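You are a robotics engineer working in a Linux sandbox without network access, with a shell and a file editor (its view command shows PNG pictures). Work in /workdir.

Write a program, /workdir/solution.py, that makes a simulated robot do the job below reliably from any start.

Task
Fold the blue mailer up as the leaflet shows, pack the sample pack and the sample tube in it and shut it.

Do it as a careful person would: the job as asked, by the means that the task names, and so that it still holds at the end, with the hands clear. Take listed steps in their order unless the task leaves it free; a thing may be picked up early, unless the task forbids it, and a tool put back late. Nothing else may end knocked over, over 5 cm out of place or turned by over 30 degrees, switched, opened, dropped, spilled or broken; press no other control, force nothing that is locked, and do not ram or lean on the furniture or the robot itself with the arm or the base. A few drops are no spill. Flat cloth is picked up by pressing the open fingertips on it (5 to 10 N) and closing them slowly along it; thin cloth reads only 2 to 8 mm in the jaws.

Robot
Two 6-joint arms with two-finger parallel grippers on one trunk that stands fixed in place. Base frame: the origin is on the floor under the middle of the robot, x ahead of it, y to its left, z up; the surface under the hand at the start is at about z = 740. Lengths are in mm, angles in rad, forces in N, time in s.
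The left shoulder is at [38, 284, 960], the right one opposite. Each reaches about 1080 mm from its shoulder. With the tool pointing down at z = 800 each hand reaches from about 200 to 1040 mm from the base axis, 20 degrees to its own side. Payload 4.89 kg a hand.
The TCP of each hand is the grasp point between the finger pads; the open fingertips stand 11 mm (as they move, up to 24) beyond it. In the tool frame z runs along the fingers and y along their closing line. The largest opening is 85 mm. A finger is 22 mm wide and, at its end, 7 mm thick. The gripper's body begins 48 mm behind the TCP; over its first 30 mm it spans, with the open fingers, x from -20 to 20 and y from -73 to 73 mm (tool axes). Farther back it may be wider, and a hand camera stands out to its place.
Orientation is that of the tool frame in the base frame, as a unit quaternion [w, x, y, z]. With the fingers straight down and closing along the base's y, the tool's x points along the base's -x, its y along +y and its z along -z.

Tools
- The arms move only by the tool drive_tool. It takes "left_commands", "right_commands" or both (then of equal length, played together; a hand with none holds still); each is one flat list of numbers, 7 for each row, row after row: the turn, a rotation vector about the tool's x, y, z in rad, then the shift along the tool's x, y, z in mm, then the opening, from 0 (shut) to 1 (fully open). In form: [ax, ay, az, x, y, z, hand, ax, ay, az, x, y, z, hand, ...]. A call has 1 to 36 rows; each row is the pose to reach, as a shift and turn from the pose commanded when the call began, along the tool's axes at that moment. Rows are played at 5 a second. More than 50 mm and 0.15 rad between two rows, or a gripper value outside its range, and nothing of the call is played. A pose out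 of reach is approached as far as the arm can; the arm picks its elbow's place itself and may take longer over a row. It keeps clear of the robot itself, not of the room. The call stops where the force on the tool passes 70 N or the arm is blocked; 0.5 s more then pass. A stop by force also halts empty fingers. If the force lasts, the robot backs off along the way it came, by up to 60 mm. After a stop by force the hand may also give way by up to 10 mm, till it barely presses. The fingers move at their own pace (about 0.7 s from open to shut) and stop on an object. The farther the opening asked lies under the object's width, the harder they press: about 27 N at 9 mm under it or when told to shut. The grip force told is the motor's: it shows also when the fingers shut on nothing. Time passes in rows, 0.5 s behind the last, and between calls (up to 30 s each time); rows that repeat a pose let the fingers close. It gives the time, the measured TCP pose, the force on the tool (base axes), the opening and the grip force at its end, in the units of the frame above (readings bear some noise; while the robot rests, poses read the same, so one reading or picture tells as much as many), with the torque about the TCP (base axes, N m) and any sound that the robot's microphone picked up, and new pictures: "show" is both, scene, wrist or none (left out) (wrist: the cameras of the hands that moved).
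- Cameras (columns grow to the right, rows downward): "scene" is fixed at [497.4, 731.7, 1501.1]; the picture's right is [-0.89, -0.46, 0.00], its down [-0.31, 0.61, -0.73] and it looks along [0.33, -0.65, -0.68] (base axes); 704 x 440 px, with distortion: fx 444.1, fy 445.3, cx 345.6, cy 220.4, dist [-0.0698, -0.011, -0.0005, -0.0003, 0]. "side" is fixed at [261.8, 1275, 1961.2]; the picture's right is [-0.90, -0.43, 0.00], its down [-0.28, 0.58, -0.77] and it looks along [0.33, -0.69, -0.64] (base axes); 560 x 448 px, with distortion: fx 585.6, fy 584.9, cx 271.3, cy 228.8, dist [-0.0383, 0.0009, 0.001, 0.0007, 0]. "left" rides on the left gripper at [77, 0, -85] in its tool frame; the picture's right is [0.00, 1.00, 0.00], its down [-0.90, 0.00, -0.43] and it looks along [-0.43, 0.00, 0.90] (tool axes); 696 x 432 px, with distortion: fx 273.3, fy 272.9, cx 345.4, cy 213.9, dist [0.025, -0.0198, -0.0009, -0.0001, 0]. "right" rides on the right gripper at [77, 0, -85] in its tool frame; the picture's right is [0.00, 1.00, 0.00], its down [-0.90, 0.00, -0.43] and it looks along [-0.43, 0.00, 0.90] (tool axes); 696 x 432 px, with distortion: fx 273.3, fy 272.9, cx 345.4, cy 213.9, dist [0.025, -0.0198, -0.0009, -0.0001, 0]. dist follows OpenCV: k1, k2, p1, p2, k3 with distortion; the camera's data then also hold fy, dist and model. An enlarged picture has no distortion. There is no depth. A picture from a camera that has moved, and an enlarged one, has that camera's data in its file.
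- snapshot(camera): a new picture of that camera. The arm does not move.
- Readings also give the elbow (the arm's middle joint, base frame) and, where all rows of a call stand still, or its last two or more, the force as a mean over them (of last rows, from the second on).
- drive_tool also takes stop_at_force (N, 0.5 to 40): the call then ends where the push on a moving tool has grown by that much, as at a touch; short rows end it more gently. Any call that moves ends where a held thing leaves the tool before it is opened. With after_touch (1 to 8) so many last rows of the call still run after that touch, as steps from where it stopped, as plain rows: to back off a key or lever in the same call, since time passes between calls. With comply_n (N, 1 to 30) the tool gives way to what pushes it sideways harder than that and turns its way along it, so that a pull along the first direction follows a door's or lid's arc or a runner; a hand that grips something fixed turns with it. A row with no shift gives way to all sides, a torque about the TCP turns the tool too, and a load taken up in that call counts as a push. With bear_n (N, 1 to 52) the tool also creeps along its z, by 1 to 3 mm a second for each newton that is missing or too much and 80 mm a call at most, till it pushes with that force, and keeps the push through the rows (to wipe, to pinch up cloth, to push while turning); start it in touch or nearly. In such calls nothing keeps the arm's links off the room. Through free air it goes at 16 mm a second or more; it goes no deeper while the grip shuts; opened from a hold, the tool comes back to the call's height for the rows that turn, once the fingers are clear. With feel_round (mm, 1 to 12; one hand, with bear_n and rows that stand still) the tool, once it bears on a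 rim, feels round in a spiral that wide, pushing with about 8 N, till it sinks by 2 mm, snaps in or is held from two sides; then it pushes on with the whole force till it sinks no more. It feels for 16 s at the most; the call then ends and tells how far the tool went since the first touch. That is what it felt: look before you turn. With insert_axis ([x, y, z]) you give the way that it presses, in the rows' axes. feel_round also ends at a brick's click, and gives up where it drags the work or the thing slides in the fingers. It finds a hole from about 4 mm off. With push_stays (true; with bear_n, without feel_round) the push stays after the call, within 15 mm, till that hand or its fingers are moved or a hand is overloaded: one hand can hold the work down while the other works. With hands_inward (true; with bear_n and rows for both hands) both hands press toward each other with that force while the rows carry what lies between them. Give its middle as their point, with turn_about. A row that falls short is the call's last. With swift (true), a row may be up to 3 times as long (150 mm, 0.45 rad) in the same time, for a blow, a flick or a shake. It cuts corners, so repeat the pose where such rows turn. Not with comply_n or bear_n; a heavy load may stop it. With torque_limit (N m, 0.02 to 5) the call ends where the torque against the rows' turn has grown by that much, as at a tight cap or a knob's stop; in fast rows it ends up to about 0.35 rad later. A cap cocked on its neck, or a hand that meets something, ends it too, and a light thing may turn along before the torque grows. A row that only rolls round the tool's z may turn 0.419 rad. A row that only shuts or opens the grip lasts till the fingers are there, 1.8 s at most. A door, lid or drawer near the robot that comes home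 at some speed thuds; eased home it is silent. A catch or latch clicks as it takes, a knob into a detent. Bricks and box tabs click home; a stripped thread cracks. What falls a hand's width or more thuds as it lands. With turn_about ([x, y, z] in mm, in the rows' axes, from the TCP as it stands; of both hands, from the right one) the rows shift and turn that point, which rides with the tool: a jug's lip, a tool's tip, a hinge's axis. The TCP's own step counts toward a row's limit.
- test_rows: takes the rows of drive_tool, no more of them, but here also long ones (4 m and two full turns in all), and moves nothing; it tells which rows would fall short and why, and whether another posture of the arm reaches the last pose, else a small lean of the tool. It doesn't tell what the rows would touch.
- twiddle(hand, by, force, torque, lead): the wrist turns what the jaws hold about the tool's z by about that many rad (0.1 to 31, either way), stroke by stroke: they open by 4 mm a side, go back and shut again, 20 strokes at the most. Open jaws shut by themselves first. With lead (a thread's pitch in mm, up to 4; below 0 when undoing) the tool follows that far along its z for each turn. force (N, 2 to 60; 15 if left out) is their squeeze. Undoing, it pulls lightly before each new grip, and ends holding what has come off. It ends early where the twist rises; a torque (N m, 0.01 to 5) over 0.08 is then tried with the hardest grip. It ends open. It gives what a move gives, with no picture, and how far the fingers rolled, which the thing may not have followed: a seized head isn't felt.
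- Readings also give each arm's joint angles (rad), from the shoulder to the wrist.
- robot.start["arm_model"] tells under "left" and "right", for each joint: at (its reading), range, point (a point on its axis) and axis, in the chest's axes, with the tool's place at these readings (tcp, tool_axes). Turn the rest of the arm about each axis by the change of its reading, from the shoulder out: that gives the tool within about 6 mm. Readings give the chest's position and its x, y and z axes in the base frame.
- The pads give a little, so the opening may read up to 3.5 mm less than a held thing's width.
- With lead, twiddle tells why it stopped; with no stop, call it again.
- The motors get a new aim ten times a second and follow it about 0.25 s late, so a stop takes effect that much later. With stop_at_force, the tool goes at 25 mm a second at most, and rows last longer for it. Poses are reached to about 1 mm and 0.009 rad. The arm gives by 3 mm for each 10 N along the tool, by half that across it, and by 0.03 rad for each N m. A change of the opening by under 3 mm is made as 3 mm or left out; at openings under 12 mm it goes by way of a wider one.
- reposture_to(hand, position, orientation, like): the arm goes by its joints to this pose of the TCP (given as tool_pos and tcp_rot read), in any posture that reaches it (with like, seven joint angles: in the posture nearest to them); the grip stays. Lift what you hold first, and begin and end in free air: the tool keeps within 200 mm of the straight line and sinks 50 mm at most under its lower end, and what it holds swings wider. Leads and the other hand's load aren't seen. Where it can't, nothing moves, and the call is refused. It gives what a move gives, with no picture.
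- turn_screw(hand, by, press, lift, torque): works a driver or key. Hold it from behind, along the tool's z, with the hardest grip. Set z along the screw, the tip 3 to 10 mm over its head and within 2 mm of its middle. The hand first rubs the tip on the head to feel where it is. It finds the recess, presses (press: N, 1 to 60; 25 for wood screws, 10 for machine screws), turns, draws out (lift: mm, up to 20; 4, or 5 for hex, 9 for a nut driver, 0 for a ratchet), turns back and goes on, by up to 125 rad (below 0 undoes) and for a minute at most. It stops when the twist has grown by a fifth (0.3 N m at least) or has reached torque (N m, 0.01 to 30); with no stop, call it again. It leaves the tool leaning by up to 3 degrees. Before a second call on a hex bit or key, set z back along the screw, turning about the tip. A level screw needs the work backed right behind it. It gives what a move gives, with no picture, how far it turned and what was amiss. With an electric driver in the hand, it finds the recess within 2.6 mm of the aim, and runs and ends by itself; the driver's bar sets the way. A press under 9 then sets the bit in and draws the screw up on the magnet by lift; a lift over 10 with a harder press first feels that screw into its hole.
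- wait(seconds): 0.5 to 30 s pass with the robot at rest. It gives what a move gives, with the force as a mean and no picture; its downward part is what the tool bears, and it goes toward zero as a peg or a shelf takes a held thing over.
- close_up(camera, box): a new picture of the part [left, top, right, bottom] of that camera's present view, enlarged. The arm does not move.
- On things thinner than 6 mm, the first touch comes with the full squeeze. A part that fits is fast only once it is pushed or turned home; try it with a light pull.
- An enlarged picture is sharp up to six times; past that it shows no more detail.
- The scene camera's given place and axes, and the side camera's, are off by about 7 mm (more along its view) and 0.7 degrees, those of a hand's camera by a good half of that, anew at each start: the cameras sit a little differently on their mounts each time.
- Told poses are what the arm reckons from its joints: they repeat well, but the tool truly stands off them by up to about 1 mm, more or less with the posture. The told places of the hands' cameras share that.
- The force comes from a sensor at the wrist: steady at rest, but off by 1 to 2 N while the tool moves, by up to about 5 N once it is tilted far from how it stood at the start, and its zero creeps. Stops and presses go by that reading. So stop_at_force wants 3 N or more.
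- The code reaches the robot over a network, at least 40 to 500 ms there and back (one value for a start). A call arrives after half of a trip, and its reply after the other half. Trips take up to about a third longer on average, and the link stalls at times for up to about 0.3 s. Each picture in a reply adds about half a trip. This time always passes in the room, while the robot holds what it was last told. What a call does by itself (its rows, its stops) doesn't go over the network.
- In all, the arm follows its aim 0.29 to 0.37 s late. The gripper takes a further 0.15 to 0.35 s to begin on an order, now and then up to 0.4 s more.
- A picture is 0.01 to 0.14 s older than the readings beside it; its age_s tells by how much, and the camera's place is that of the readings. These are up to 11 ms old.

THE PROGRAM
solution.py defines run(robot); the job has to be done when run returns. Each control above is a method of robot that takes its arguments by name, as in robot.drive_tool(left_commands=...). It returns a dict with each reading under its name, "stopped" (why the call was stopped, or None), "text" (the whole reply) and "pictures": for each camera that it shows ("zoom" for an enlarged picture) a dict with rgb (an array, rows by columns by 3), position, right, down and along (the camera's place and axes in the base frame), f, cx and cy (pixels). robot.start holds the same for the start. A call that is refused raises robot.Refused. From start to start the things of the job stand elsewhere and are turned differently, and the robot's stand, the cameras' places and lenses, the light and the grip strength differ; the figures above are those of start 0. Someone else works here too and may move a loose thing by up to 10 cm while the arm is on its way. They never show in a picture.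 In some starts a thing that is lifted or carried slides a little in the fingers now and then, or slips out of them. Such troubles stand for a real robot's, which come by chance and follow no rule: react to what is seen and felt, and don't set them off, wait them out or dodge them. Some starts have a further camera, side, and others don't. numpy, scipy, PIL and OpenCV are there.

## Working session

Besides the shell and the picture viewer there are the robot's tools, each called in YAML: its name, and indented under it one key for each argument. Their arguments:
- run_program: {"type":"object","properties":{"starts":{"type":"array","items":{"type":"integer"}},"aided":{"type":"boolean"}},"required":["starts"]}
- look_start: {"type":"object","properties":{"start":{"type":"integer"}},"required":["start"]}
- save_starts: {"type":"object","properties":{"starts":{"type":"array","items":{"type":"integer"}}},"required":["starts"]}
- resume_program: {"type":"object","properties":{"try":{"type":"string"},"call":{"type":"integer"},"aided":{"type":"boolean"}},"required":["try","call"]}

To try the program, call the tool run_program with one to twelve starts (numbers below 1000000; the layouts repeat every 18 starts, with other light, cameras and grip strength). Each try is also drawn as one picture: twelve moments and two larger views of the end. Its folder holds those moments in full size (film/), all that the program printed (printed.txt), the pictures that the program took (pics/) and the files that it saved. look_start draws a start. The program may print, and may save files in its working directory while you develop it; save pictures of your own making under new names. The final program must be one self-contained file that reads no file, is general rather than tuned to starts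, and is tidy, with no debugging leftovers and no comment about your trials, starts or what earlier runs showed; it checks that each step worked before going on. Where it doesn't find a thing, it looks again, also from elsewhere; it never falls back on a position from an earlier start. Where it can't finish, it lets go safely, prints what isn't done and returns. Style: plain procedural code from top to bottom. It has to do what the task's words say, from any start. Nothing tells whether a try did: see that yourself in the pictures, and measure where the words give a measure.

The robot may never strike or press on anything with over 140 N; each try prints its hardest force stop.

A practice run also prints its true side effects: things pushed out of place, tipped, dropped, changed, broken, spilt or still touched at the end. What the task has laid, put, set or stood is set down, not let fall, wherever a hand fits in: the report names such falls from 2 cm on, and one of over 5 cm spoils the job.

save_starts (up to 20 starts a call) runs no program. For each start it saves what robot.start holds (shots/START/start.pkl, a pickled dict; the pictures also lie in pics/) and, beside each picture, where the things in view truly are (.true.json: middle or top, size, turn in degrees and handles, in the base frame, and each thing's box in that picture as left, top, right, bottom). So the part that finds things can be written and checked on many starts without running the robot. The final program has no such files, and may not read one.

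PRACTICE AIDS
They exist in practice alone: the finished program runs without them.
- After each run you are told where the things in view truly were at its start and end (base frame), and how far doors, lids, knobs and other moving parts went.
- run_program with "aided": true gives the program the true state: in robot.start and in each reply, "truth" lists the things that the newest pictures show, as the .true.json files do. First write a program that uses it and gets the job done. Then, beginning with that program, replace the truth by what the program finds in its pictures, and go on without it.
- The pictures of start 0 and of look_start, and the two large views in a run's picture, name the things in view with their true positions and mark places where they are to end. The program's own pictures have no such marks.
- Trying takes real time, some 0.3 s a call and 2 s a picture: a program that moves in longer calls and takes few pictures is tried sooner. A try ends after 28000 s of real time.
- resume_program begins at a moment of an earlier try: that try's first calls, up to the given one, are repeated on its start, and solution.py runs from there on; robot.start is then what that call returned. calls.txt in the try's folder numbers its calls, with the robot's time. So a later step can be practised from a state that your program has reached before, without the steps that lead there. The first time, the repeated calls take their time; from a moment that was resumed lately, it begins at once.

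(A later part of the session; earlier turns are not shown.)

```bash
cd /workdir && cat src/p3*.py src/p4*.py
```

```text
# ---------------------------------------------------------------- moving
# A hand's pose is (position, rotation, opening) in the base frame.

def finger_length(opening):
    """How far the fingertips stand beyond the TCP."""
    return np.sqrt(57.5 ** 2 - (opening / 2 - 5.7) ** 2) - 33


def tips_at(point, z=DOWN, x=FRONT, opening=0, facing=None, back=0, place=None):
    """The pose that has the fingertips at a point, with these tool axes, all in the mailer's frame.

    With facing, it is the fingers' side that faces this way, back mm behind their end, that touches the point.
    """
    place = now['place'] if place is None else place
    rotation = axes(z, x)
    point = point + (back - finger_length(opening)) * rotation[:, 2]
    if facing is not None:
        across = np.abs(facing @ rotation)
        point = point - vec(*facing) * (11 * across[0] + (opening / 2 + (6.5 if back < 7 else 12.5)) * across[1])
    return to_base(point, place), turn(UP, place[2]) @ rotation, opening


def shifted(pose, du=0, dv=0, dz=0):
    return pose[0] + turn(UP, now['place'][2]) @ (du, dv, dz), pose[1], pose[2]


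def lifted(s, height=160):
    """The hand's present pose, raised to at least this height over the table."""
    return within_reach(s, shifted(now['pose'][s], dz=max(0, TABLE + height - now['pose'][s][0][2])))


def viewpoint(s, eye, target):
    """The pose at which a hand's camera looks from eye to target, both given as if the mailer lay squarely."""
    square = (*(to_base(BLANK_MIDDLE)[:2] - (BLANK_MIDDLE[1], 0)), -90)
    along = unit(vec(*target) - eye)
    below = axes(along, DOWN)[:, 0]
    rotation = turn(UP, -90) @ axes(along + 0.24 * below, below)
    return within_reach(s, (to_base(eye, square) - rotation @ CAMERA_ON_TOOL, rotation, 85))


def shoulder(s):
    return vec(60, -420 * s, 960)


def spare_reach(s, pose):
    """By how much the arm could stretch further at this pose."""
    z = pose[1][:, 2]
    wrist = pose[0] - 242 * z - shoulder(s)
    heading = np.arctan2(wrist[1], wrist[0]) - s * np.arcsin(134 / np.hypot(*wrist[:2]))
    ahead = vec(np.cos(heading), np.sin(heading), 0)
    wrist = wrist - 100 * unit(np.cross(z, np.cross(UP, ahead)))
    return 817 - np.hypot(wrist @ ahead, wrist[2])


def within_reach(s, pose):
    """The pose, drawn in toward the shoulder as far as the arm needs."""
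    while spare_reach(s, pose) < 8:
        pose = (pose[0] + 4 * unit((shoulder(s) - pose[0]) * (1, 1, 0)), *pose[1:])
    return pose


def note(reply):
    now['reply'] = reply
    now['clicks'] += sum(line.count('click') for line in reply['text'].splitlines() if 'heard' in line)


def reading(s, name):
    return now['reply'][f'{HAND[s]}_{name}']


def adopt_measured_poses():
    for s in SIDES:
        rotation = Rotation.from_quat(np.roll(reading(s, 'tcp_rot'), -1)).as_matrix()
        now['pose'][s] = (vec(*reading(s, 'tool_pos')), rotation, now['pose'][s][2])


def as_row(start, pose):
    """A pose as drive_tool takes it: the turn and shift from start along its axes, and the opening."""
    return [*Rotation.from_matrix(start[1].T @ pose[1]).as_rotvec(), *((pose[0] - start[0]) @ start[1]), pose[2] / 85]


def split_into_rows(paths, step, swing):
    longest = max(map(len, paths.values()))
    paths = {s: [now['pose'][s], *path, *path[-1:] * (longest - len(path))] for s, path in paths.items()}
    rows = []
    for i in range(longest):
        legs = {s: vec(*as_row(path[i], path[i + 1])) for s, path in paths.items()}
        count = int(max(max(np.linalg.norm(leg[:3]) / swing, np.linalg.norm(leg[3:6]) / step) for leg in legs.values())) + 1
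        for share in np.arange(1, count + 1) / count:
            rows.append({s: (path[i][0] + share * (path[i + 1][0] - path[i][0]),
                             path[i][1] @ Rotation.from_rotvec(share * legs[s][:3]).as_matrix(), path[i + 1][2])
                         for s, path in paths.items()})
    return rows


def move(paths, step=40, swing=0.14, show='none', **options):
    """Takes each hand through its list of poses, in step. Gives whether a touch ended the move early."""
    rows, restarts = split_into_rows(paths, step, swing), 0
    while rows:
        batch, before = rows[:36], dict(now['pose'])
        commands = {HAND[s] + '_commands': [float(value) for row in batch for value in as_row(before[s], row[s])]
                    for s in batch[0]}
        note(now['robot'].drive_tool(show=show if len(rows) <= 36 else 'none', **commands, **options))
        now['pose'].update(batch[-1])
        stopped = now['reply']['stopped']
        if 'out of reach' in now['reply']['text']:
            adopt_measured_poses()
            raise Failed('a pose is out of reach')
        if not stopped:
            rows = rows[36:]
            continue
        row = re.search(r'row (\d+)', stopped)
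        done = min(int(row[1]), len(batch)) - 1 if row else len(batch) - 1
        now['pose'].update(batch[done])
        adopt_measured_poses()
        if 'held thing' in stopped and restarts < 6:
            # Card that slides off the fingers stops the arms as a lost load would; a true loss shows in the grip.
            rows = split_into_rows({s: [row.get(s, before[s]) for row in rows[done:]] for s in SIDES}, 49, 0.148)
            restarts += 1
        elif 'stop_at_force' in options:
            return True
        else:
            raise Failed('the arm was stopped: ' + stopped)
    return False


def set_opening(s, opening):
    move({s: [(*now['pose'][s][:2], opening)] * 2})


def wait(seconds):
    note(now['robot'].wait(seconds=seconds))


def hold_down(s, pose, other_path):
    """Presses the mailer on the table with one hand's fingertips, while the other hand goes along its path."""
    move({s: [shifted(pose, dz=130), shifted(pose, dz=12)], -s: other_path})
    move({s: [shifted(pose, dz=-7)]}, step=8)
    if reading(s, 'wrist_force')[2] < 4:
        raise Failed('the hand does not bear on the mailer')


def on_card(u, v, opening, z=DOWN, x=FRONT):
    return tips_at((u, v, 3), z, x, opening, facing=DOWN)


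def back_off():
    """Lets go of whatever is pinched and draws both hands back along their fingers."""
    for s in SIDES:
        position, rotation, opening = now['pose'][s]
        if position[2] < TABLE + 260:
            set_opening(s, min(85, reading(s, 'opening') + 16))
            move({s: [(position - 90 * rotation[:, 2], *now['pose'][s][1:])]}, step=20)


# ---------------------------------------------------------------- looking

def hand_views():
    return [make_view(s, now['reply']['pictures'][HAND[s]]) for s in SIDES if HAND[s] in now['reply']['pictures']]


def measure(views, expected):
    """Fits the model to the pictures, with the named creases at any angle. Gives whether they bear it out."""
    for name in expected:
        now['play'].update({**dict.fromkeys(carried_by(name), 3), name: 6})
    for shift, swing in ((0, 0), (42, 30), (126, 60)):
        place, folds = now['place'], {**now['folds'], **expected}
        if shift:
            place = search(views, place, folds, shift, swing)
        place = fit(views, place, folds)[0]
        for name in expected:
            folds[name] = scan(views, place, folds, name)
        for _ in range(2):
            place, folds, _ = fit(views, place, folds)
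        seen, total = support(views, place, folds)
        if seen > max(0.7 * total, 150):
            now.update(place=place, folds=folds, views=views)
            return True
    return False


def look(expected=None):
    """Takes the hands to where they see the mailer, and measures how it lies and how far it is folded."""
    expected = now['unsure'] = now['unsure'] if expected is None else expected
    for u, v, z in ((230, -170, 310), (260, -80, 340), (190, -220, 360)):
        move({s: [lifted(s), viewpoint(s, (s * u, v, z), (0, 10, 40))] for s in SIDES}, show='wrist')
        if measure(hand_views(), expected):
            now['unsure'] = {}
            return
    raise Failed('the mailer cannot be made out in the pictures')


def from_above(x, y, z=340, opening=85):
    return vec(x, y, TABLE + z), axes(DOWN, (-1, 0, 0)), opening


def survey():
    """Finds the blank and the table's edge, and learns from the blank how the hand cameras sit on their mounts."""
    for x, y in ((600, 200), (680, 260), (560, 330)):
        move({s: [lifted(s, 300), from_above(x, -s * y)] for s in SIDES}, show='wrist')
        views = hand_views()
        place = fit(views, search(views, (x + 180, 0, 0), now['folds'], 252, 180), now['folds'])[0]
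        seen, total = support(views, place, now['folds'], reach=5)
        if seen > max(0.7 * total, 150):
            break
    else:
        raise Failed('the mailer is not found')
    now['place'] = place
    for u, v, z in ((240, -108, 330), (290, 92, 340)):
        move({s: [viewpoint(s, (s * u, v, z), BLANK_MIDDLE)] for s in SIDES}, show='wrist')
        views += hand_views()
    for _ in range(2):
        place, _, now['mount'] = fit(views, place, now['folds'], mount_play=1)
    now.update(place=place, views=views, edge=find_edge(views[-2:]) or find_edge(views))
    seen, total = support(views, place, now['folds'])
    if seen < 0.8 * total or now['edge'] is None:
        raise Failed('the mailer or the edge of the table cannot be made out')


def look_for(name):
    """Finds the pack or the tube on the table: in the newest pictures, or else from above, here and there."""
    spot = find_item(now['views'], name, (now['edge'] + 250, 0), 640)
    for x, y in ((60, 340), (170, 440), (170, 230), (0, 520)):
        if spot is None:
            move({s: [lifted(s, 320), from_above(now['edge'] + x, -s * y)] for s in SIDES}, show='wrist')
            spot = find_item(hand_views(), name, (now['edge'] + 250, 0), 700)
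    if spot is None:
        raise Failed(f'the {name} is not found')
    return spot


# ---------------------------------------------------------------- handling the pack and the tube

def grasp_pose(s, name, spot, height, opening):
    """The pose with the jaws across a thing and their lowest corner at a height; it leans if the thing lies far off."""
    along = vec(*cos_sin(spot[2]), 0)
    along *= 1 if along @ (-1, -s, 0) > 0 else -1
    outward = unit((vec(*spot[:2], 0) - shoulder(s)) * (1, 1, 0))
    for lean in np.arange(0, 1.3, 0.1):
        rotation = axes(DOWN + lean * (outward + along * (along @ outward)) / 2, along)
        position = vec(*spot[:2], TABLE) - finger_length(ITEMS[name]['width']) * rotation[:, 2]
        if spare_reach(s, (position + (0, 0, 45), rotation)) > 8:
            break
    corner = np.abs(rotation[2, :2]) @ (11, opening / 2 + 6.5)
    return within_reach(s, (position + (0, 0, height + corner), rotation, opening))


def holds(s, name):
    return abs(reading(s, 'opening') - ITEMS[name]['width']) < 4.5 and reading(s, 'grasp_force') > 5


def pick_up(name, spot):
    """Grips a thing and lifts it a little, following it if it has been moved. Gives the hand and where the thing lay."""
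    item = ITEMS[name]
    s, wide = (1 if spot[1] < 0 else -1), item['width'] + 28
    above = grasp_pose(s, name, spot, 130, wide)
    move({s: [lifted(s, 300), within_reach(s, shifted(above, dz=150))]})
    for _ in range(8):
        for height in (130, 32):
            move({s: [grasp_pose(s, name, spot, height, wide)]}, show='wrist')
            seen = find_item(hand_views(), name, spot, 210)
            if seen is None and coloured_share(hand_views(), name, spot, *vec(*item['colour']) / 2, 17) > 0.5:
                seen = spot
            if seen is None:
                break
            steady = np.linalg.norm((seen - spot)[:2]) < 8 and abs(wrap(2 * (seen - spot)[2])) < 12
            spot = seen
            if not steady:
                break
        else:
            move({s: [grasp_pose(s, name, spot, item['grip'], wide)]}, stop_at_force=8)
            if now['pose'][s][0][2] < grasp_pose(s, name, spot, item['grip'] + 4, wide)[0][2]:
                move({s: [grasp_pose(s, name, spot, item['grip'], item['width'] - item['squeeze'])] * 3})
                wait(0.5)
                if holds(s, name):
                    now['held'] = s
                    move({s: [shifted(now['pose'][s], dz=CARRY)]}, step=12)
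                if holds(s, name):
                    return s, spot
                now['held'] = None
                set_opening(s, wide)
        move({s: [within_reach(s, shifted(now['pose'][s], dz=max(0, above[0][2] - now['pose'][s][0][2])))]})
        if seen is None and height == 130:
            raise Failed(f'the {name} is no longer where it was')
    raise Failed(f'the {name} could not be gripped')


def set_down(s):
    """Lowers what the hand holds till it touches, lets go and lifts the hand."""
    move({s: [shifted(now['pose'][s], dz=TABLE + 14 - now['pose'][s][0][2])]}, step=4, stop_at_force=3)
    set_opening(s, min(85, reading(s, 'opening') + 16))
    now['held'] = None
    move({s: [lifted(s)]})


def footprint(name, spot, margin=0):
    half = vec(ITEMS[name]['length'], ITEMS[name]['width']) / 2 + margin
    return to_base([(a * half[0], b * half[1], 0) for a in np.linspace(-1, 1, 7) for b in (-1, 0, 1)], spot)


def free_spot(name, spot, taken):
    """The nearest place on bare table, well within reach, that keeps clear of the taken points; None if there is none."""
    s = 1 if spot[1] < 0 else -1
    spots = [vec(now['edge'] + x, -s * y, spot[2]) for x in range(110, 320, 20) for y in range(240, 440, 20)]
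    for candidate in sorted(spots, key=lambda candidate: np.linalg.norm(candidate - spot)):
        around = footprint(name, candidate, 25)[None]
        bare = np.max([read(view, 'grey', project(view, around)) for view in now['views']], 0).min() > 70
        in_reach = np.linalg.norm(candidate[:2] - shoulder(s)[:2]) < 860
        if bare and in_reach and taken.query(footprint(name, candidate)[:, :2])[0].min() > 45:
            return candidate
    return None


def carry_aside(s, name, spot, target):
    position, rotation, opening = now['pose'][s]
    move({s: [(position + (*(target - spot)[:2], 0), rotation, opening)]}, step=20)
    if not holds(s, name):
        now['held'] = None
        raise Failed(f'the {name} slipped out of the fingers')
    set_down(s)


def swept_points(places):
    """The ground that the blank and the hands round it cover at these places, for nearest-point queries."""
    outline = np.concatenate([panel['rim'][::2, :2] for panel in PANELS.values()] + [np.reshape(CORNER_PAIRS, (-1, 2)) * 1.1])
    hands = [(s * u, v) for s in SIDES for v in range(-120, 181, 15) for u in range(150, 270 - abs(v) // 2, 15)]
    points = [to_base(np.pad(outline, ((0, 0), (0, 1))), place) for place in places]
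    return cKDTree(np.concatenate(points + [to_base(np.pad(hands, ((0, 0), (0, 1))), places[-1])])[:, :2])


def clear_the_way(name):
    """Moves the pack or the tube aside if it lies where the blank is to be slid and folded."""
    places = [now['place']]
    for _ in range(4):
        places += plan_slide(places[-1])[1]
    taken = swept_points(places)
    spot = look_for(name)
    if taken.query(footprint(name, spot)[:, :2])[0].min() > 18 or free_spot(name, spot, taken) is None:
        return
    s, spot = pick_up(name, spot)
    target = free_spot(name, spot, taken)
    carry_aside(s, name, spot, spot if target is None else target)
    look()


def in_box(name):
    return coloured_share(now['views'], name, now['place'], 92, 56, 15) * 184 * 112 > 0.2 * np.prod(ITEMS[name]['colour'])


def pack(name):
    """Lays the tube along the back wall, or the pack in front of it."""
    if in_box(name):
        return
    item = ITEMS[name]
    s, spot = pick_up(name, look_for(name))
    if now['pose'][s][1][2, 2] > -0.9999:
        nearer = spot + (*(130 * unit((shoulder(s)[:2] - spot[:2]))), 0)
        carry_aside(s, name, spot, nearer)
        s, spot = pick_up(name, nearer)
    grip = now['pose'][s][2]
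    u, v, z = item['berth']

    def over(u, v, z, lean=0, opening=grip):
        return tips_at((u, v, z), (0, *vec(*cos_sin(lean))[::-1] * (1, -1)), (s, 0, 0), opening)

    low = item['grip'] + CARRY
    move({s: [over(s * max(abs(to_mailer(now['pose'][s][0])[0]), 230), -10, low), over(s * 215, -30, low)]}, step=25, show='wrist')
    seen = find_item(hand_views(), name, now['pose'][s][0], 150, lifted=CARRY)
    u = -s * u - (0 if seen is None else np.clip(to_mailer((*seen[:2], 0))[0] - s * 215, -25, 25))
    way_in = [(s * 215, -42, 86), (s * 90, -46, 86), (u, -30, 86), (u, (v - 20) / 2, 62, item['lean']), (u, v, z + 16, item['lean'])]
    for points in (way_in[:1], way_in[1:], []):
        if not holds(s, name):
            now['held'] = None
            raise Failed(f'the {name} slipped out of the fingers')
        if points:
            move({s: [over(*point) for point in points]}, step=25)
    move({s: [over(u, v, z, item['lean'])]}, step=4, stop_at_force=4)
    set_opening(s, item['width'] + 7)
    now['held'] = None
    move({s: [over(*point[:3], *point[3:] or [0], item['width'] + 7) for point in way_in[:1:-1]]
          + [over(s * 40, -60, 190, 0, item['width'] + 7)]}, step=25)
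    look()
    if not in_box(name):
        raise Failed(f'the {name} is not seen in the box')
```

```bash
cd /workdir && cat src/p5*.py
```

```text
# ---------------------------------------------------------------- laying the mailer out

def lies_at(place, depth):
    """Whether the mailer lies squarely before the robot, with the middle of its base this far behind the table's edge."""
    per_degree, allowed = (4, 8) if depth == OVERHANGING else (1.5, 12)
    return abs(place[0] - now['edge'] - depth) + per_degree * abs(wrap(place[2] + 90)) < allowed and abs(place[1]) < 20


def in_notch(corner, place, gap, height, way=1):
    return tips_at((*(corner + gap * np.sign(corner)), height), DOWN, (way, 0, 0), place=place)


def plan_slide(place):
    """The notches for the left and the right hand, and the places that the blank passes in one go."""
    def reach(pair, place):
        return min(spare_reach(s, in_notch(corner, place, 5, 40)) for s, corner in zip(SIDES, pair))

    wanted = wrap(-90 - place[2])
    options = []
    for pair in CORNER_PAIRS + [pair[::-1] for pair in CORNER_PAIRS]:
        line = wrap(place[2] + 90 + np.degrees(np.arctan2(pair[1][1] - pair[0][1], pair[1][0] - pair[0][0])))
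        swing = np.clip(wanted, -47 - line, 47 - line)
        if abs(line) < 52:
            cost = min(abs(wanted - swing), 25) + 0.3 * abs(wanted - swing) + 0.3 * max(abs(line), abs(line + swing))
            options.append((cost + 9 * max(0, 5 - reach(pair, place)), pair, swing))
    _, pair, swing = min(options)
    start, goal = to_base(BLANK_MIDDLE, place)[:2], vec(now['edge'] + FOLDING + BLANK_MIDDLE[1], 0)
    if abs(wanted) > 50:
        goal[0] = max(min(goal[0], 750), now['edge'] + 100)
    path = [(*middle, place[2]) for middle in np.linspace(start, goal, int(np.linalg.norm(goal - start) / 15) + 2)]
    path += [(*goal, yaw) for yaw in place[2] + np.linspace(0, swing, int(abs(swing) / 3.5) + 2)]
    places = [place]
    for x, y, yaw in path[1:]:
        following = vec(*to_base(np.negative(BLANK_MIDDLE), (x, y, yaw))[:2], wrap(yaw))
        if reach(pair, following) < min(5, reach(pair, places[-1])):
            break
        places.append(following)
    return np.array(pair), places


def cage_path(s, corner, places):
    """One hand's poses for a slide: down into its notch, along the table with the blank, and out again."""
    midway = places[0][2] + wrap(places[-1][2] - places[0][2]) / 2
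    way = 1 if vec(*cos_sin(midway)) @ (-1, -0.3 * s) > 0 else -1
    track = [(places[0], 10)] + [(place, 0) for place in places]
    ahead = np.array([in_notch(corner, *stage, 0)[0][0] for stage in track]) - now['edge']
    # The fingertip bears lightly on the table, lest it ride up on the card; but it must clear the edge to come onto it.
    heights = [1.6 if x < 2 and ahead[i:].max() > x + 3 else -1.2 for i, x in enumerate(ahead)]
    stages = ([(*track[0], height) for height in (150, 40, 14)] + [(*stage, height) for stage, height in zip(track, heights)]
              + [(places[-1], 0, 6), (places[-1], 5, 40)])
    poses = [in_notch(corner, *stage, way) for stage in stages]
    return [within_reach(s, poses[0]), *poses[1:]]


def lay_out_blank():
    """Slides and turns the flat blank, caged between two fingertips, till its front wall overhangs the table's edge."""
    for _ in range(6):
        if lies_at(now['place'], FOLDING):
            return
        pair, places = plan_slide(now['place'])
        paths = {s: cage_path(s, corner, places) for s, corner in zip(SIDES, pair)}
        move({s: paths[s][:3] for s in SIDES}, show='wrist')
        seen, total = support(hand_views(), now['place'], now['folds'], reach=14)
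        if seen > 0.7 * total:
            move({s: paths[s][3:5] for s in SIDES}, step=6)
            if not move({s: paths[s][5:-2] for s in SIDES}, step=16, stop_at_force=16):
                move({s: paths[s][-2:] for s in SIDES}, step=20)
                now['place'] = places[-1]
        look()
    raise Failed('the blank does not come to lie at the edge of the table')


def slide_box(depth):
    """Takes the box by its front wall, draws that upright and slides the box to this depth behind the table's edge."""
    def grip(wall, radius, opening, place=None):
        rise = vec(0, *vec(*cos_sin(wall)) * (-1, 1))
        return tips_at(vec(30, -61.4, 1.5) + radius * rise, -rise, (1, 0, 0), opening, place=place)

    goal = vec(now['edge'] + depth, 0, -90)
    wall = np.clip(now['folds']['front wall'] + 2, 70, 88)
    move({1: [grip(wall, 150, 36), grip(wall, 42, 36)], -1: [parked(-1)]})
    move({1: [grip(wall, 42, 0)] * 2})
    if not 1.5 < reading(1, 'opening') < 7:
        raise Failed('the front wall is not in the fingers')
    move({1: [grip(88, 42, 0), grip(88, 42, 0, goal)]}, step=25)
    set_opening(1, 30)
    move({1: [grip(88, 130, 30, goal)]})
    now['place'] = goal
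    look({'front wall': 85})


def bring_box_to(depth):
    for _ in range(3):
        if lies_at(now['place'], depth):
            return
        slide_box(depth)
    raise Failed('the box does not come to lie where it should')


def parked(s):
    return tips_at((s * 300, -40, 200), (-s * 0.3, 0, -1), FRONT, 85)


# ---------------------------------------------------------------- folding

def require(crease, lowest, highest=120):
    if not lowest <= now['folds'][crease] <= highest:
        raise Failed(f"the {crease} stays at {now['folds'][crease]:.0f} degrees")


def behind_front(angle, radius, hinge, u, z):
    """Shut fingers against the underside of what lies in front of a crease at v = hinge and is raised by an angle."""
    cos, sin = cos_sin(angle)
    facing = vec(0, sin, cos)
    point = vec(u, hinge - radius * cos, 1.5 + radius * sin) - 1.5 * facing
    return tips_at(point, z, DOWN, facing=facing, back=np.interp(angle, (15, 35), (6, 0)))


def crease_back_wall():
    """Holds the back wall down and lifts all that lies before it, so that the lid then stands off the table."""
    def lever(angle):
        return behind_front(angle, 174, 61.4, -25, (0.25, 0.87, -0.42))

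    if now['folds']['back wall'] > 19:
        return
    if now['folds']['back wall'] < 4:
        lay_out_blank()
    holder = on_card(-20, 98, 50, (-0.1, -0.1, -1), (1, 1, 0))
    hold_down(1, holder, [shifted(lever(0), 0, -45, 110), shifted(lever(0), 0, -45, -12)])
    move({-1: [shifted(lever(0), dz=-10), *map(lever, range(0, 71, 10))]}, step=30)
    move({-1: [*map(lever, range(60, -1, -15)), shifted(lever(0), 0, -5, -10), shifted(lever(0), -30, -70, -10)]})
    move({1: [shifted(holder, dz=20)]}, step=5)
    move({1: [shifted(holder, 20, -85, 60)]}, step=20)
    move({1: [shifted(holder, 20, -92, 1), shifted(holder, 20, -92, 1), shifted(holder, 20, -92, 30)]}, step=12)
    look({'back wall': 26})
    require('back wall', 19)


def behind_back(angle, radius, u, z, back=0):
    """Shut left fingers against the outside of the back wall, the lid or the tuck flap, raised by an angle."""
    cos, sin = cos_sin(angle)
    rise, facing = vec(0, cos, sin), vec(0, -sin, cos)
    return tips_at(vec(u, 61.4, 1.5) + radius * rise - 1.5 * facing, z, -rise, facing=facing, back=back)


def under_tuck(angle):
    return behind_back(angle, 202, -87.5, (0.8, np.interp(angle, (25, 90), (0.3, 0)), -0.58), back=16)


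def fold_back_wall():
    """Raises the back wall by the far end of the lid, then presses the wall itself well past upright."""
    start = np.clip(now['folds']['back wall'] - 11, 12, 64)
    beside = shifted(under_tuck(start), -75, -20, 10)
    hold_down(1, on_card(0, -28, 70, (0, 0.76, -0.65)), [shifted(beside, -30, -40, 130), beside])
    steep = (0.4, -0.25, -0.88)
    over = [behind_back(*stage, steep) for stage in ((120, 200, -68), (126, 125, -56), (135, 54, -45))]
    move({-1: [*map(under_tuck, np.linspace(start, 110, 10)), *over]}, step=30)
    move({-1: [behind_back(angle, 54, -45, steep) for angle in (144, 153)]}, step=8)
    wait(8)
    move({-1: [behind_back(144, 54, -45, steep), *over[::-1], *map(under_tuck, (110, 95, 80, 70)), shifted(under_tuck(70), -80)]}, step=30)
    move({1: [shifted(now['pose'][1], 0, -40, 80)]})
    look({'back wall': 84})
    require('back wall', 77, 95)


def fold_front_wall():
    """Lifts the front wall from under its overhanging edge and presses it well past upright."""
    def push(angle):
        return behind_front(angle, 51, -61.4, -30, (0.4, 0.87, -np.interp(angle, (20, 120), (0.42, 0.9))))

    start = np.clip(now['folds']['front wall'] - 15, 0, 60)
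    hold_down(1, on_card(15, 16, 70), [shifted(push(start), -20, -60, 110), shifted(push(start), 0, -45, -12)])
    move({-1: [shifted(push(start), 0, -start / 6, -10), *map(push, np.linspace(start, 156, 12))]}, step=20)
    wait(8)
    move({-1: [*map(push, (135, 115, 95, 75, 62)), shifted(push(62), 0, -30, 20)]})
    look({'front wall': 85})
    require('front wall', 77, 95)


def fold_ears(s):
    """Sweeps the two ears of one side round, low down, till they lie almost flat against their walls."""
    def push(end, angle):
        (cos_wall, sin_wall), (cos, sin) = cos_sin(82), cos_sin(angle)
        rise, inward, outward = vec(0, end * cos_wall, sin_wall), vec(0, -end * sin_wall, cos_wall), vec(s, 0, 0)
        facing = cos * inward - sin * outward
        point = vec(s * 100, end * 61.4, 1.5) + 17 * rise + 43 * (cos * outward + sin * inward) - 1.5 * facing
        cos_turn, sin_turn = cos_sin(np.interp(angle, (0, 70, 165), (-8, 0, 38)))
        return tips_at(point, (-s * cos_turn, end * sin_turn, -np.interp(angle, (70, 165), (1.1, 1.5))), DOWN, facing=facing)

    ears = {-1: f'{HAND[s]} front ear', 1: f'{HAND[s]} back ear'}
    ends = [end for end in ears if now['folds'][ears[end]] < EAR_UP]
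    for end in ends:
        start = np.clip(now['folds'][ears[end]] - 20, 0, 40)
        behind = shifted(push(end, start), dv=end * 28 * (1 - start / 60))
        if end == ends[0]:
            hold_down(-s, on_card(-s * 15, -4, 36, (s * 0.25, 0, -1), (-s, 0, 0)), [shifted(behind, s * 50, 0, 130)])
        move({s: [shifted(behind, s * 50, 0, 30), behind, *(push(end, angle) for angle in np.linspace(start, 163, 9))]}, step=25)
        wait(4)
        move({s: [*(push(end, angle) for angle in (140, 115, 90, 70)), shifted(push(end, 70), s * 60, 0, 30)]})
    look({ears[-1]: 76, ears[1]: 90})
    for ear in ears.values():
        require(ear, EAR_UP)


def fork(s, u, v, z, slope, opening):
    """Jaws that point inward and down by a slope, one above the other, with the outer fingertip at (u, v, z)."""
    cos, sin = cos_sin(slope)
    return tips_at(vec(s * u, v, z) + vec(-s * sin, 0, cos) * opening / 2, (-s * cos, 0, -sin), FRONT, opening)


def fork_behind_side(s, angle, radius, v, slope, opening):
    cos, sin = cos_sin(angle)
    return fork(s, 103.2 + radius * cos + 2 * sin, v, 1.5 + radius * sin - 2 * cos, slope, opening)


def crease_side(s):
    """Bends the two creases of a side that would else stay straight: at the foot and at the top of the outer wall."""
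    def pinch(wall, top, opening=0, depth=1.8):
        cos, sin = cos_sin(wall + top)
        u, z = vec(103.2, 1.5) + 63.2 * vec(*cos_sin(wall)) + depth * vec(cos, sin)
        return tips_at((s * u, 0, z), (-s * cos, 0, -sin), FRONT, opening)

    outer, top = f'{HAND[s]} outer wall', f'{HAND[s]} wall top'
    bring_box_to(OVERHANGING)
    wall = max(36, now['folds'][outer])
    holder = on_card(-s * 40, 4, 24)
    if now['folds'][outer] < 20:
        hold_down(-s, holder, [fork(s, 260, -48, 130, 45, 36), fork(s, 260, -48, 50, 36, 36), fork(s, 260, -48, -2, 36, 36)])
        lift = [fork_behind_side(s, angle, 112, v, 36, 36) for angle, v in ((5, -48), (15, -42), (25, -15), (36, 0))]
        move({s: [fork(s, 245, -48, -12, 36, 36), fork(s, 220, -48, -12, 36, 36), *lift]}, step=15)
    else:
        hold_down(-s, holder, [pinch(wall, now['folds'][top], 40, 120), pinch(wall, now['folds'][top], 40, 45)])
    move({s: [pinch(wall, 0, 13, 45)] * 2})
    move({s: [pinch(wall, 0, 13)]}, step=15)
    move({s: [pinch(wall, 0)] * 2})
    if not 1.5 < reading(s, 'opening') < 7:
        raise Failed(f'the {HAND[s]} inner wall is not in the fingers')
    move({s: [pinch(angle, 0) for angle in (50, 65, 78, 89)]})
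    move({-s: [shifted((*holder[:2], 34), dz=15), shifted(holder, dz=110), parked(-s)]})
    move({s: [pinch(*angles) for angles in ((75, 25), (62, 50), (52, 75), (42, 98))]})
    wait(5)
    move({s: [pinch(44, 75), pinch(46, 58)]})
    set_opening(s, 30)
    move({s: [pinch(46, 58, 30, 100)]})
    look({outer: 42, top: 54})
    require(outer, 28, 60)
    require(top, 38, 75)


def right_back_wall():
    """Tips the back wall forward again after the work on the ears has pushed it back."""
    beside = shifted(under_tuck(64), -90)
    hold_down(1, on_card(45, -4, 24), [shifted(beside, -30, -90, 50), beside])
    move({-1: [*map(under_tuck, (64, 76, 91, 80)), shifted(under_tuck(80), -90)]}, step=30)
    look({'back wall': 84})


def close_side(s):
    """Raises the outer wall, rolls the inner wall over the ears and presses it home till its two tabs click."""
    def jaws(z, slope, opening):
        return fork(s, 104.7, -4, z, slope, opening)

    def astride(z):
        return tips_at((s * 94, -4, z), opening=42)

    outer, top, inner = (f'{HAND[s]} {part}' for part in ('outer wall', 'wall top', 'inner wall'))
    bring_box_to(FOLDING)
    if now['folds']['front wall'] < 81:
        slide_box(FOLDING)
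    if now['folds']['back wall'] < 81:
        right_back_wall()
    now['clicks'] = 0
    holder = on_card(-s * 45, -4, 24)
    if now['folds'][outer] < 80:
        hold_down(-s, holder, [fork(s, 225, -4, 150, 60, 85), fork(s, 225, -4, 40, 34, 85), fork(s, 170, -4, 22, 34, 85)])
        move({s: [fork_behind_side(s, angle, 54, -4, 34, 85) for angle in (35, 45, 55, 70, 82, 90)]}, step=12)
        for stage in ((54, 34, 52), (53, 50, 43), (52, 66, 37)):
            move({s: [jaws(*stage)] * 2})
        move({s: [jaws(46, 80, 32), jaws(36, 90, 28), jaws(24, 90, 29)]}, step=8)
    else:
        hold_down(-s, holder, [astride(140), astride(80)])
    for squeeze, depth in ((9.3, 56), (8.2, 54), (9.8, 52), (7, 52)):
        if now['pose'][s][0][2] > TABLE + 70:
            move({s: [astride(80)] * 2 + [astride(24)]}, step=15)
        move({s: [jaws(13, 90, 30)]}, step=8)
        for opening in (24, 18, 14, squeeze):
            move({s: [jaws(13, 90, opening)] * 2})
        wait(2)
        move({s: [tips_at((s * 99.8, -4, 13), opening=24)] * 2})
        move({s: [tips_at((s * 99.8, -4, 85), opening=24)]})
        move({s: [tips_at((s * 97, -4, 85))] * 2 + [tips_at((s * 97, -4, 70))]})
        move({s: [tips_at((s * 97, -4, depth))]}, step=4)
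        move({s: [tips_at((s * 97, -4, 85))]})
        if now['clicks'] >= 2:
            break
    clicks = now['clicks']
    look({outer: 90, top: 90, inner: 90})
    require(outer, 84, 96)
    if clicks < 2:
        raise Failed(f'the tabs of the {inner} do not click home')
    for name in (outer, top, inner, f'{HAND[s]} front ear', f'{HAND[s]} back ear'):
        now['folds'][name], now['play'][name] = 90, 0


def fold_wing(s):
    """Pushes a wing of the lid round, then takes lid and wing between the jaws and squeezes the wing flat."""
    def push(angle):
        cos, sin = cos_sin(angle)
        facing = vec(-s * sin, -cos, 0)
        return tips_at(vec(s * 92, 59, 118) + 37 * vec(s * cos, -sin, 0) - 1.5 * facing, slant, DOWN, facing=facing)

    def astride(u, opening, gap):
        return tips_at((s * (u + 6.6), 62.9 + gap - opening / 2, 118), slant, DOWN, opening)

    wing, slant = f'{HAND[s]} wing', (-s * 0.8, 0, -0.6)
    bring_box_to(FOLDING)
    start = np.clip(now['folds'][wing] - 15, 0, 60)
    leaning_back = max(0, 2.1 * (90 - now['folds']['back wall']) - now['folds']['lid'])
    behind = shifted(push(start), dv=20 * (1 - start / 60) + leaning_back)
    hold_down(-s, on_card(-s * 18, -24, 44), [shifted(behind, s * 90, -50, 50), shifted(behind, s * 60, 0, 30)])
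    move({s: [behind, *map(push, np.linspace(start, 72, 6))]}, step=20)
    move({s: [astride(102, 42, 7)] * 2})
    move({s: [astride(88, 42, 7), astride(70, 38, 5), astride(54, 32, 3)]}, step=15)
    move({s: [astride(54, 24, 1), astride(54, 9.5, 0), astride(54, 9.5, 0)]})
    wait(3)
    move({s: [astride(*stage) for stage in ((54, 26, 2), (58, 36, 4), (80, 44, 6), (110, 44, 6), (170, 44, 6))]}, step=25)
    look({wing: 100})
    require(wing, 92)


def on_rim(s):
    return tips_at((s * 108, -8, 64.2), (-s * 0.42, 0, -0.907), (s, 0, 0), 40)


def along_lid(angle):
    """The way that the lid, or a flap on it, leads when it is tipped forward from upright by an angle."""
    cos, sin = cos_sin(angle)
    return vec(0, -sin, cos)


def fold_tuck():
    """Takes the tuck flap by its edge and bends it to a right angle, no more: its spring is what keeps the lid shut."""
    def pinch(lid, tuck, opening=0, radius=22):
        point = vec(25, 61.4, 64.5) + 119.6 * along_lid(lid) + radius * along_lid(lid + tuck)
        return tips_at(point, -0.9 * along_lid(lid + tuck) - (0.42, 0, 0), (1, 0, 0), opening)

    bring_box_to(FOLDING)
    lid, tuck = now['folds']['lid'] + now['folds']['back wall'] - 90, now['folds']['tuck']
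    hold_down(-1, on_rim(-1), [shifted(pinch(lid, tuck, 30, 110), 90, -90), pinch(lid, tuck, 30, 110), pinch(lid, tuck, 30, 80)])
    move({1: [pinch(lid, tuck, 30)]})
    move({1: [pinch(lid, tuck)] * 2})
    if not 1.5 < reading(1, 'opening') < 7:
        raise Failed('the tuck flap is not in the fingers')
    move({1: [pinch(-2, angle) for angle in np.linspace(tuck, 96, 6)]})
    move({1: [pinch(-1, 75), pinch(-1, 52)]})
    set_opening(1, 30)
    move({1: [pinch(-1, 52, 30, 90)]})
    look({'tuck': 47})
    require('tuck', 35, 70)


def shut_lid():
    """With one finger on the lid and one on the tuck flap, tips the lid over and steers the flap in behind the front wall."""
    def astride(lid, tuck, opening, slope):
        outside, closing = along_lid(lid + tuck - 90), along_lid(slope - 90)
        point = hinge + 119.6 * along_lid(lid) + 34 * along_lid(lid + tuck) + outside * (1.5 + 6.5 * max(0, closing @ outside))
        return tips_at(point + closing * opening / 2, -along_lid(slope), (1, 0, 0), opening)

    def on_lid(lid, opening):
        point = hinge + 88 * along_lid(lid) + 1.5 * along_lid(lid - 90) - along_lid(31 - 90) * opening / 2
        return tips_at(point, -along_lid(31), (1, 0, 0), opening)

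    hinge = vec(-10, 61.4, 64.5)
    bring_box_to(FOLDING)
    stages = np.array([(0, 45, 48, 0), (2, 55, 48, 0), (5, 70, 48, 0), (10, 85, 48, 0), (20, 95, 48, 0), (35, 104, 46, 5),
                       (48, 112, 43, 14), (57, 116, 42, 22), (63, 116, 42, 28), (68, 112, 43, 31)], float)
    lid = np.clip(now['folds']['lid'] - 4, 0, 56)
    first = astride(lid, now['folds']['tuck'], 52, np.interp(lid, stages[:, 0], stages[:, 3]))
    hold_down(-1, on_rim(-1), [shifted(first, 90, -90, 70), shifted(first, dz=60), shifted(first, dz=8)])
    for stage in stages[stages[:, 0] > lid]:
        move({1: [astride(*stage)]}, step=10)
    move({1: [on_lid(*stage) for stage in ((69, 50), (71, 62), (76, 66), (83, 66), (90, 66), (93, 66))]}, step=8)
    wait(8)
    move({1: [shifted(on_lid(90, 66), 0, -15, 100)]})
    now['folds']['tuck'] = 90
    look({'lid': 90, 'tuck': 90})
    require('lid', 84)


# ---------------------------------------------------------------- the job

STEPS = [('find the mailer', survey),
         ('clear the tube out of the way', clear_the_way, TUBE),
         ('clear the pack out of the way', clear_the_way, PACK),
         ('lay the blank out', lay_out_blank),
         ('crease the back wall', crease_back_wall),
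         ('fold the back wall up', fold_back_wall),
         ('fold the front wall up', fold_front_wall),
         ('fold the left ears in', fold_ears, -1),
         ('fold the right ears in', fold_ears, 1),
         ('crease the left side', crease_side, -1),
         ('crease the right side', crease_side, 1),
         ('close the left side', close_side, -1),
         ('close the right side', close_side, 1),
         ('fold the left wing', fold_wing, -1),
         ('fold the right wing', fold_wing, 1),
         ('pack the tube', pack, TUBE),
         ('pack the pack', pack, PACK),
         ('fold the tuck flap', fold_tuck),
         ('shut the lid', shut_lid)]


def recover():
    """After a step went wrong: sets down what is held, gets the hands clear and sees how things stand."""
    for action in (let_go, back_off, look):
        try:
            action()
        except (Failed, now['robot'].Refused) as trouble:
            print(f'while getting clear: {trouble}')


def let_go():
    if now['held'] is not None:
        set_down(now['held'])


def run(robot):
    now.clear()
    now.update(robot=robot, reply=robot.start, clicks=0, held=None, unsure={}, place=vec(760, 0, -90), views=[],
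               folds=dict.fromkeys(CREASES, 0.0), play=dict.fromkeys(CREASES, 0), mount={s: np.zeros(6) for s in SIDES},
               pose={s: (None, None, 85) for s in SIDES})
    adopt_measured_poses()
    for number, (what, step, *arguments) in enumerate(STEPS):
        for _ in range(4):
            try:
                step(*arguments)
                break
            except (Failed, robot.Refused) as trouble:
                print(f'{what}: {trouble}')
                recover()
        else:
            print('Not done: ' + ', '.join(left[0] for left in STEPS[number:]) + '.')
            return
    print('The mailer is folded, packed and shut.')
```

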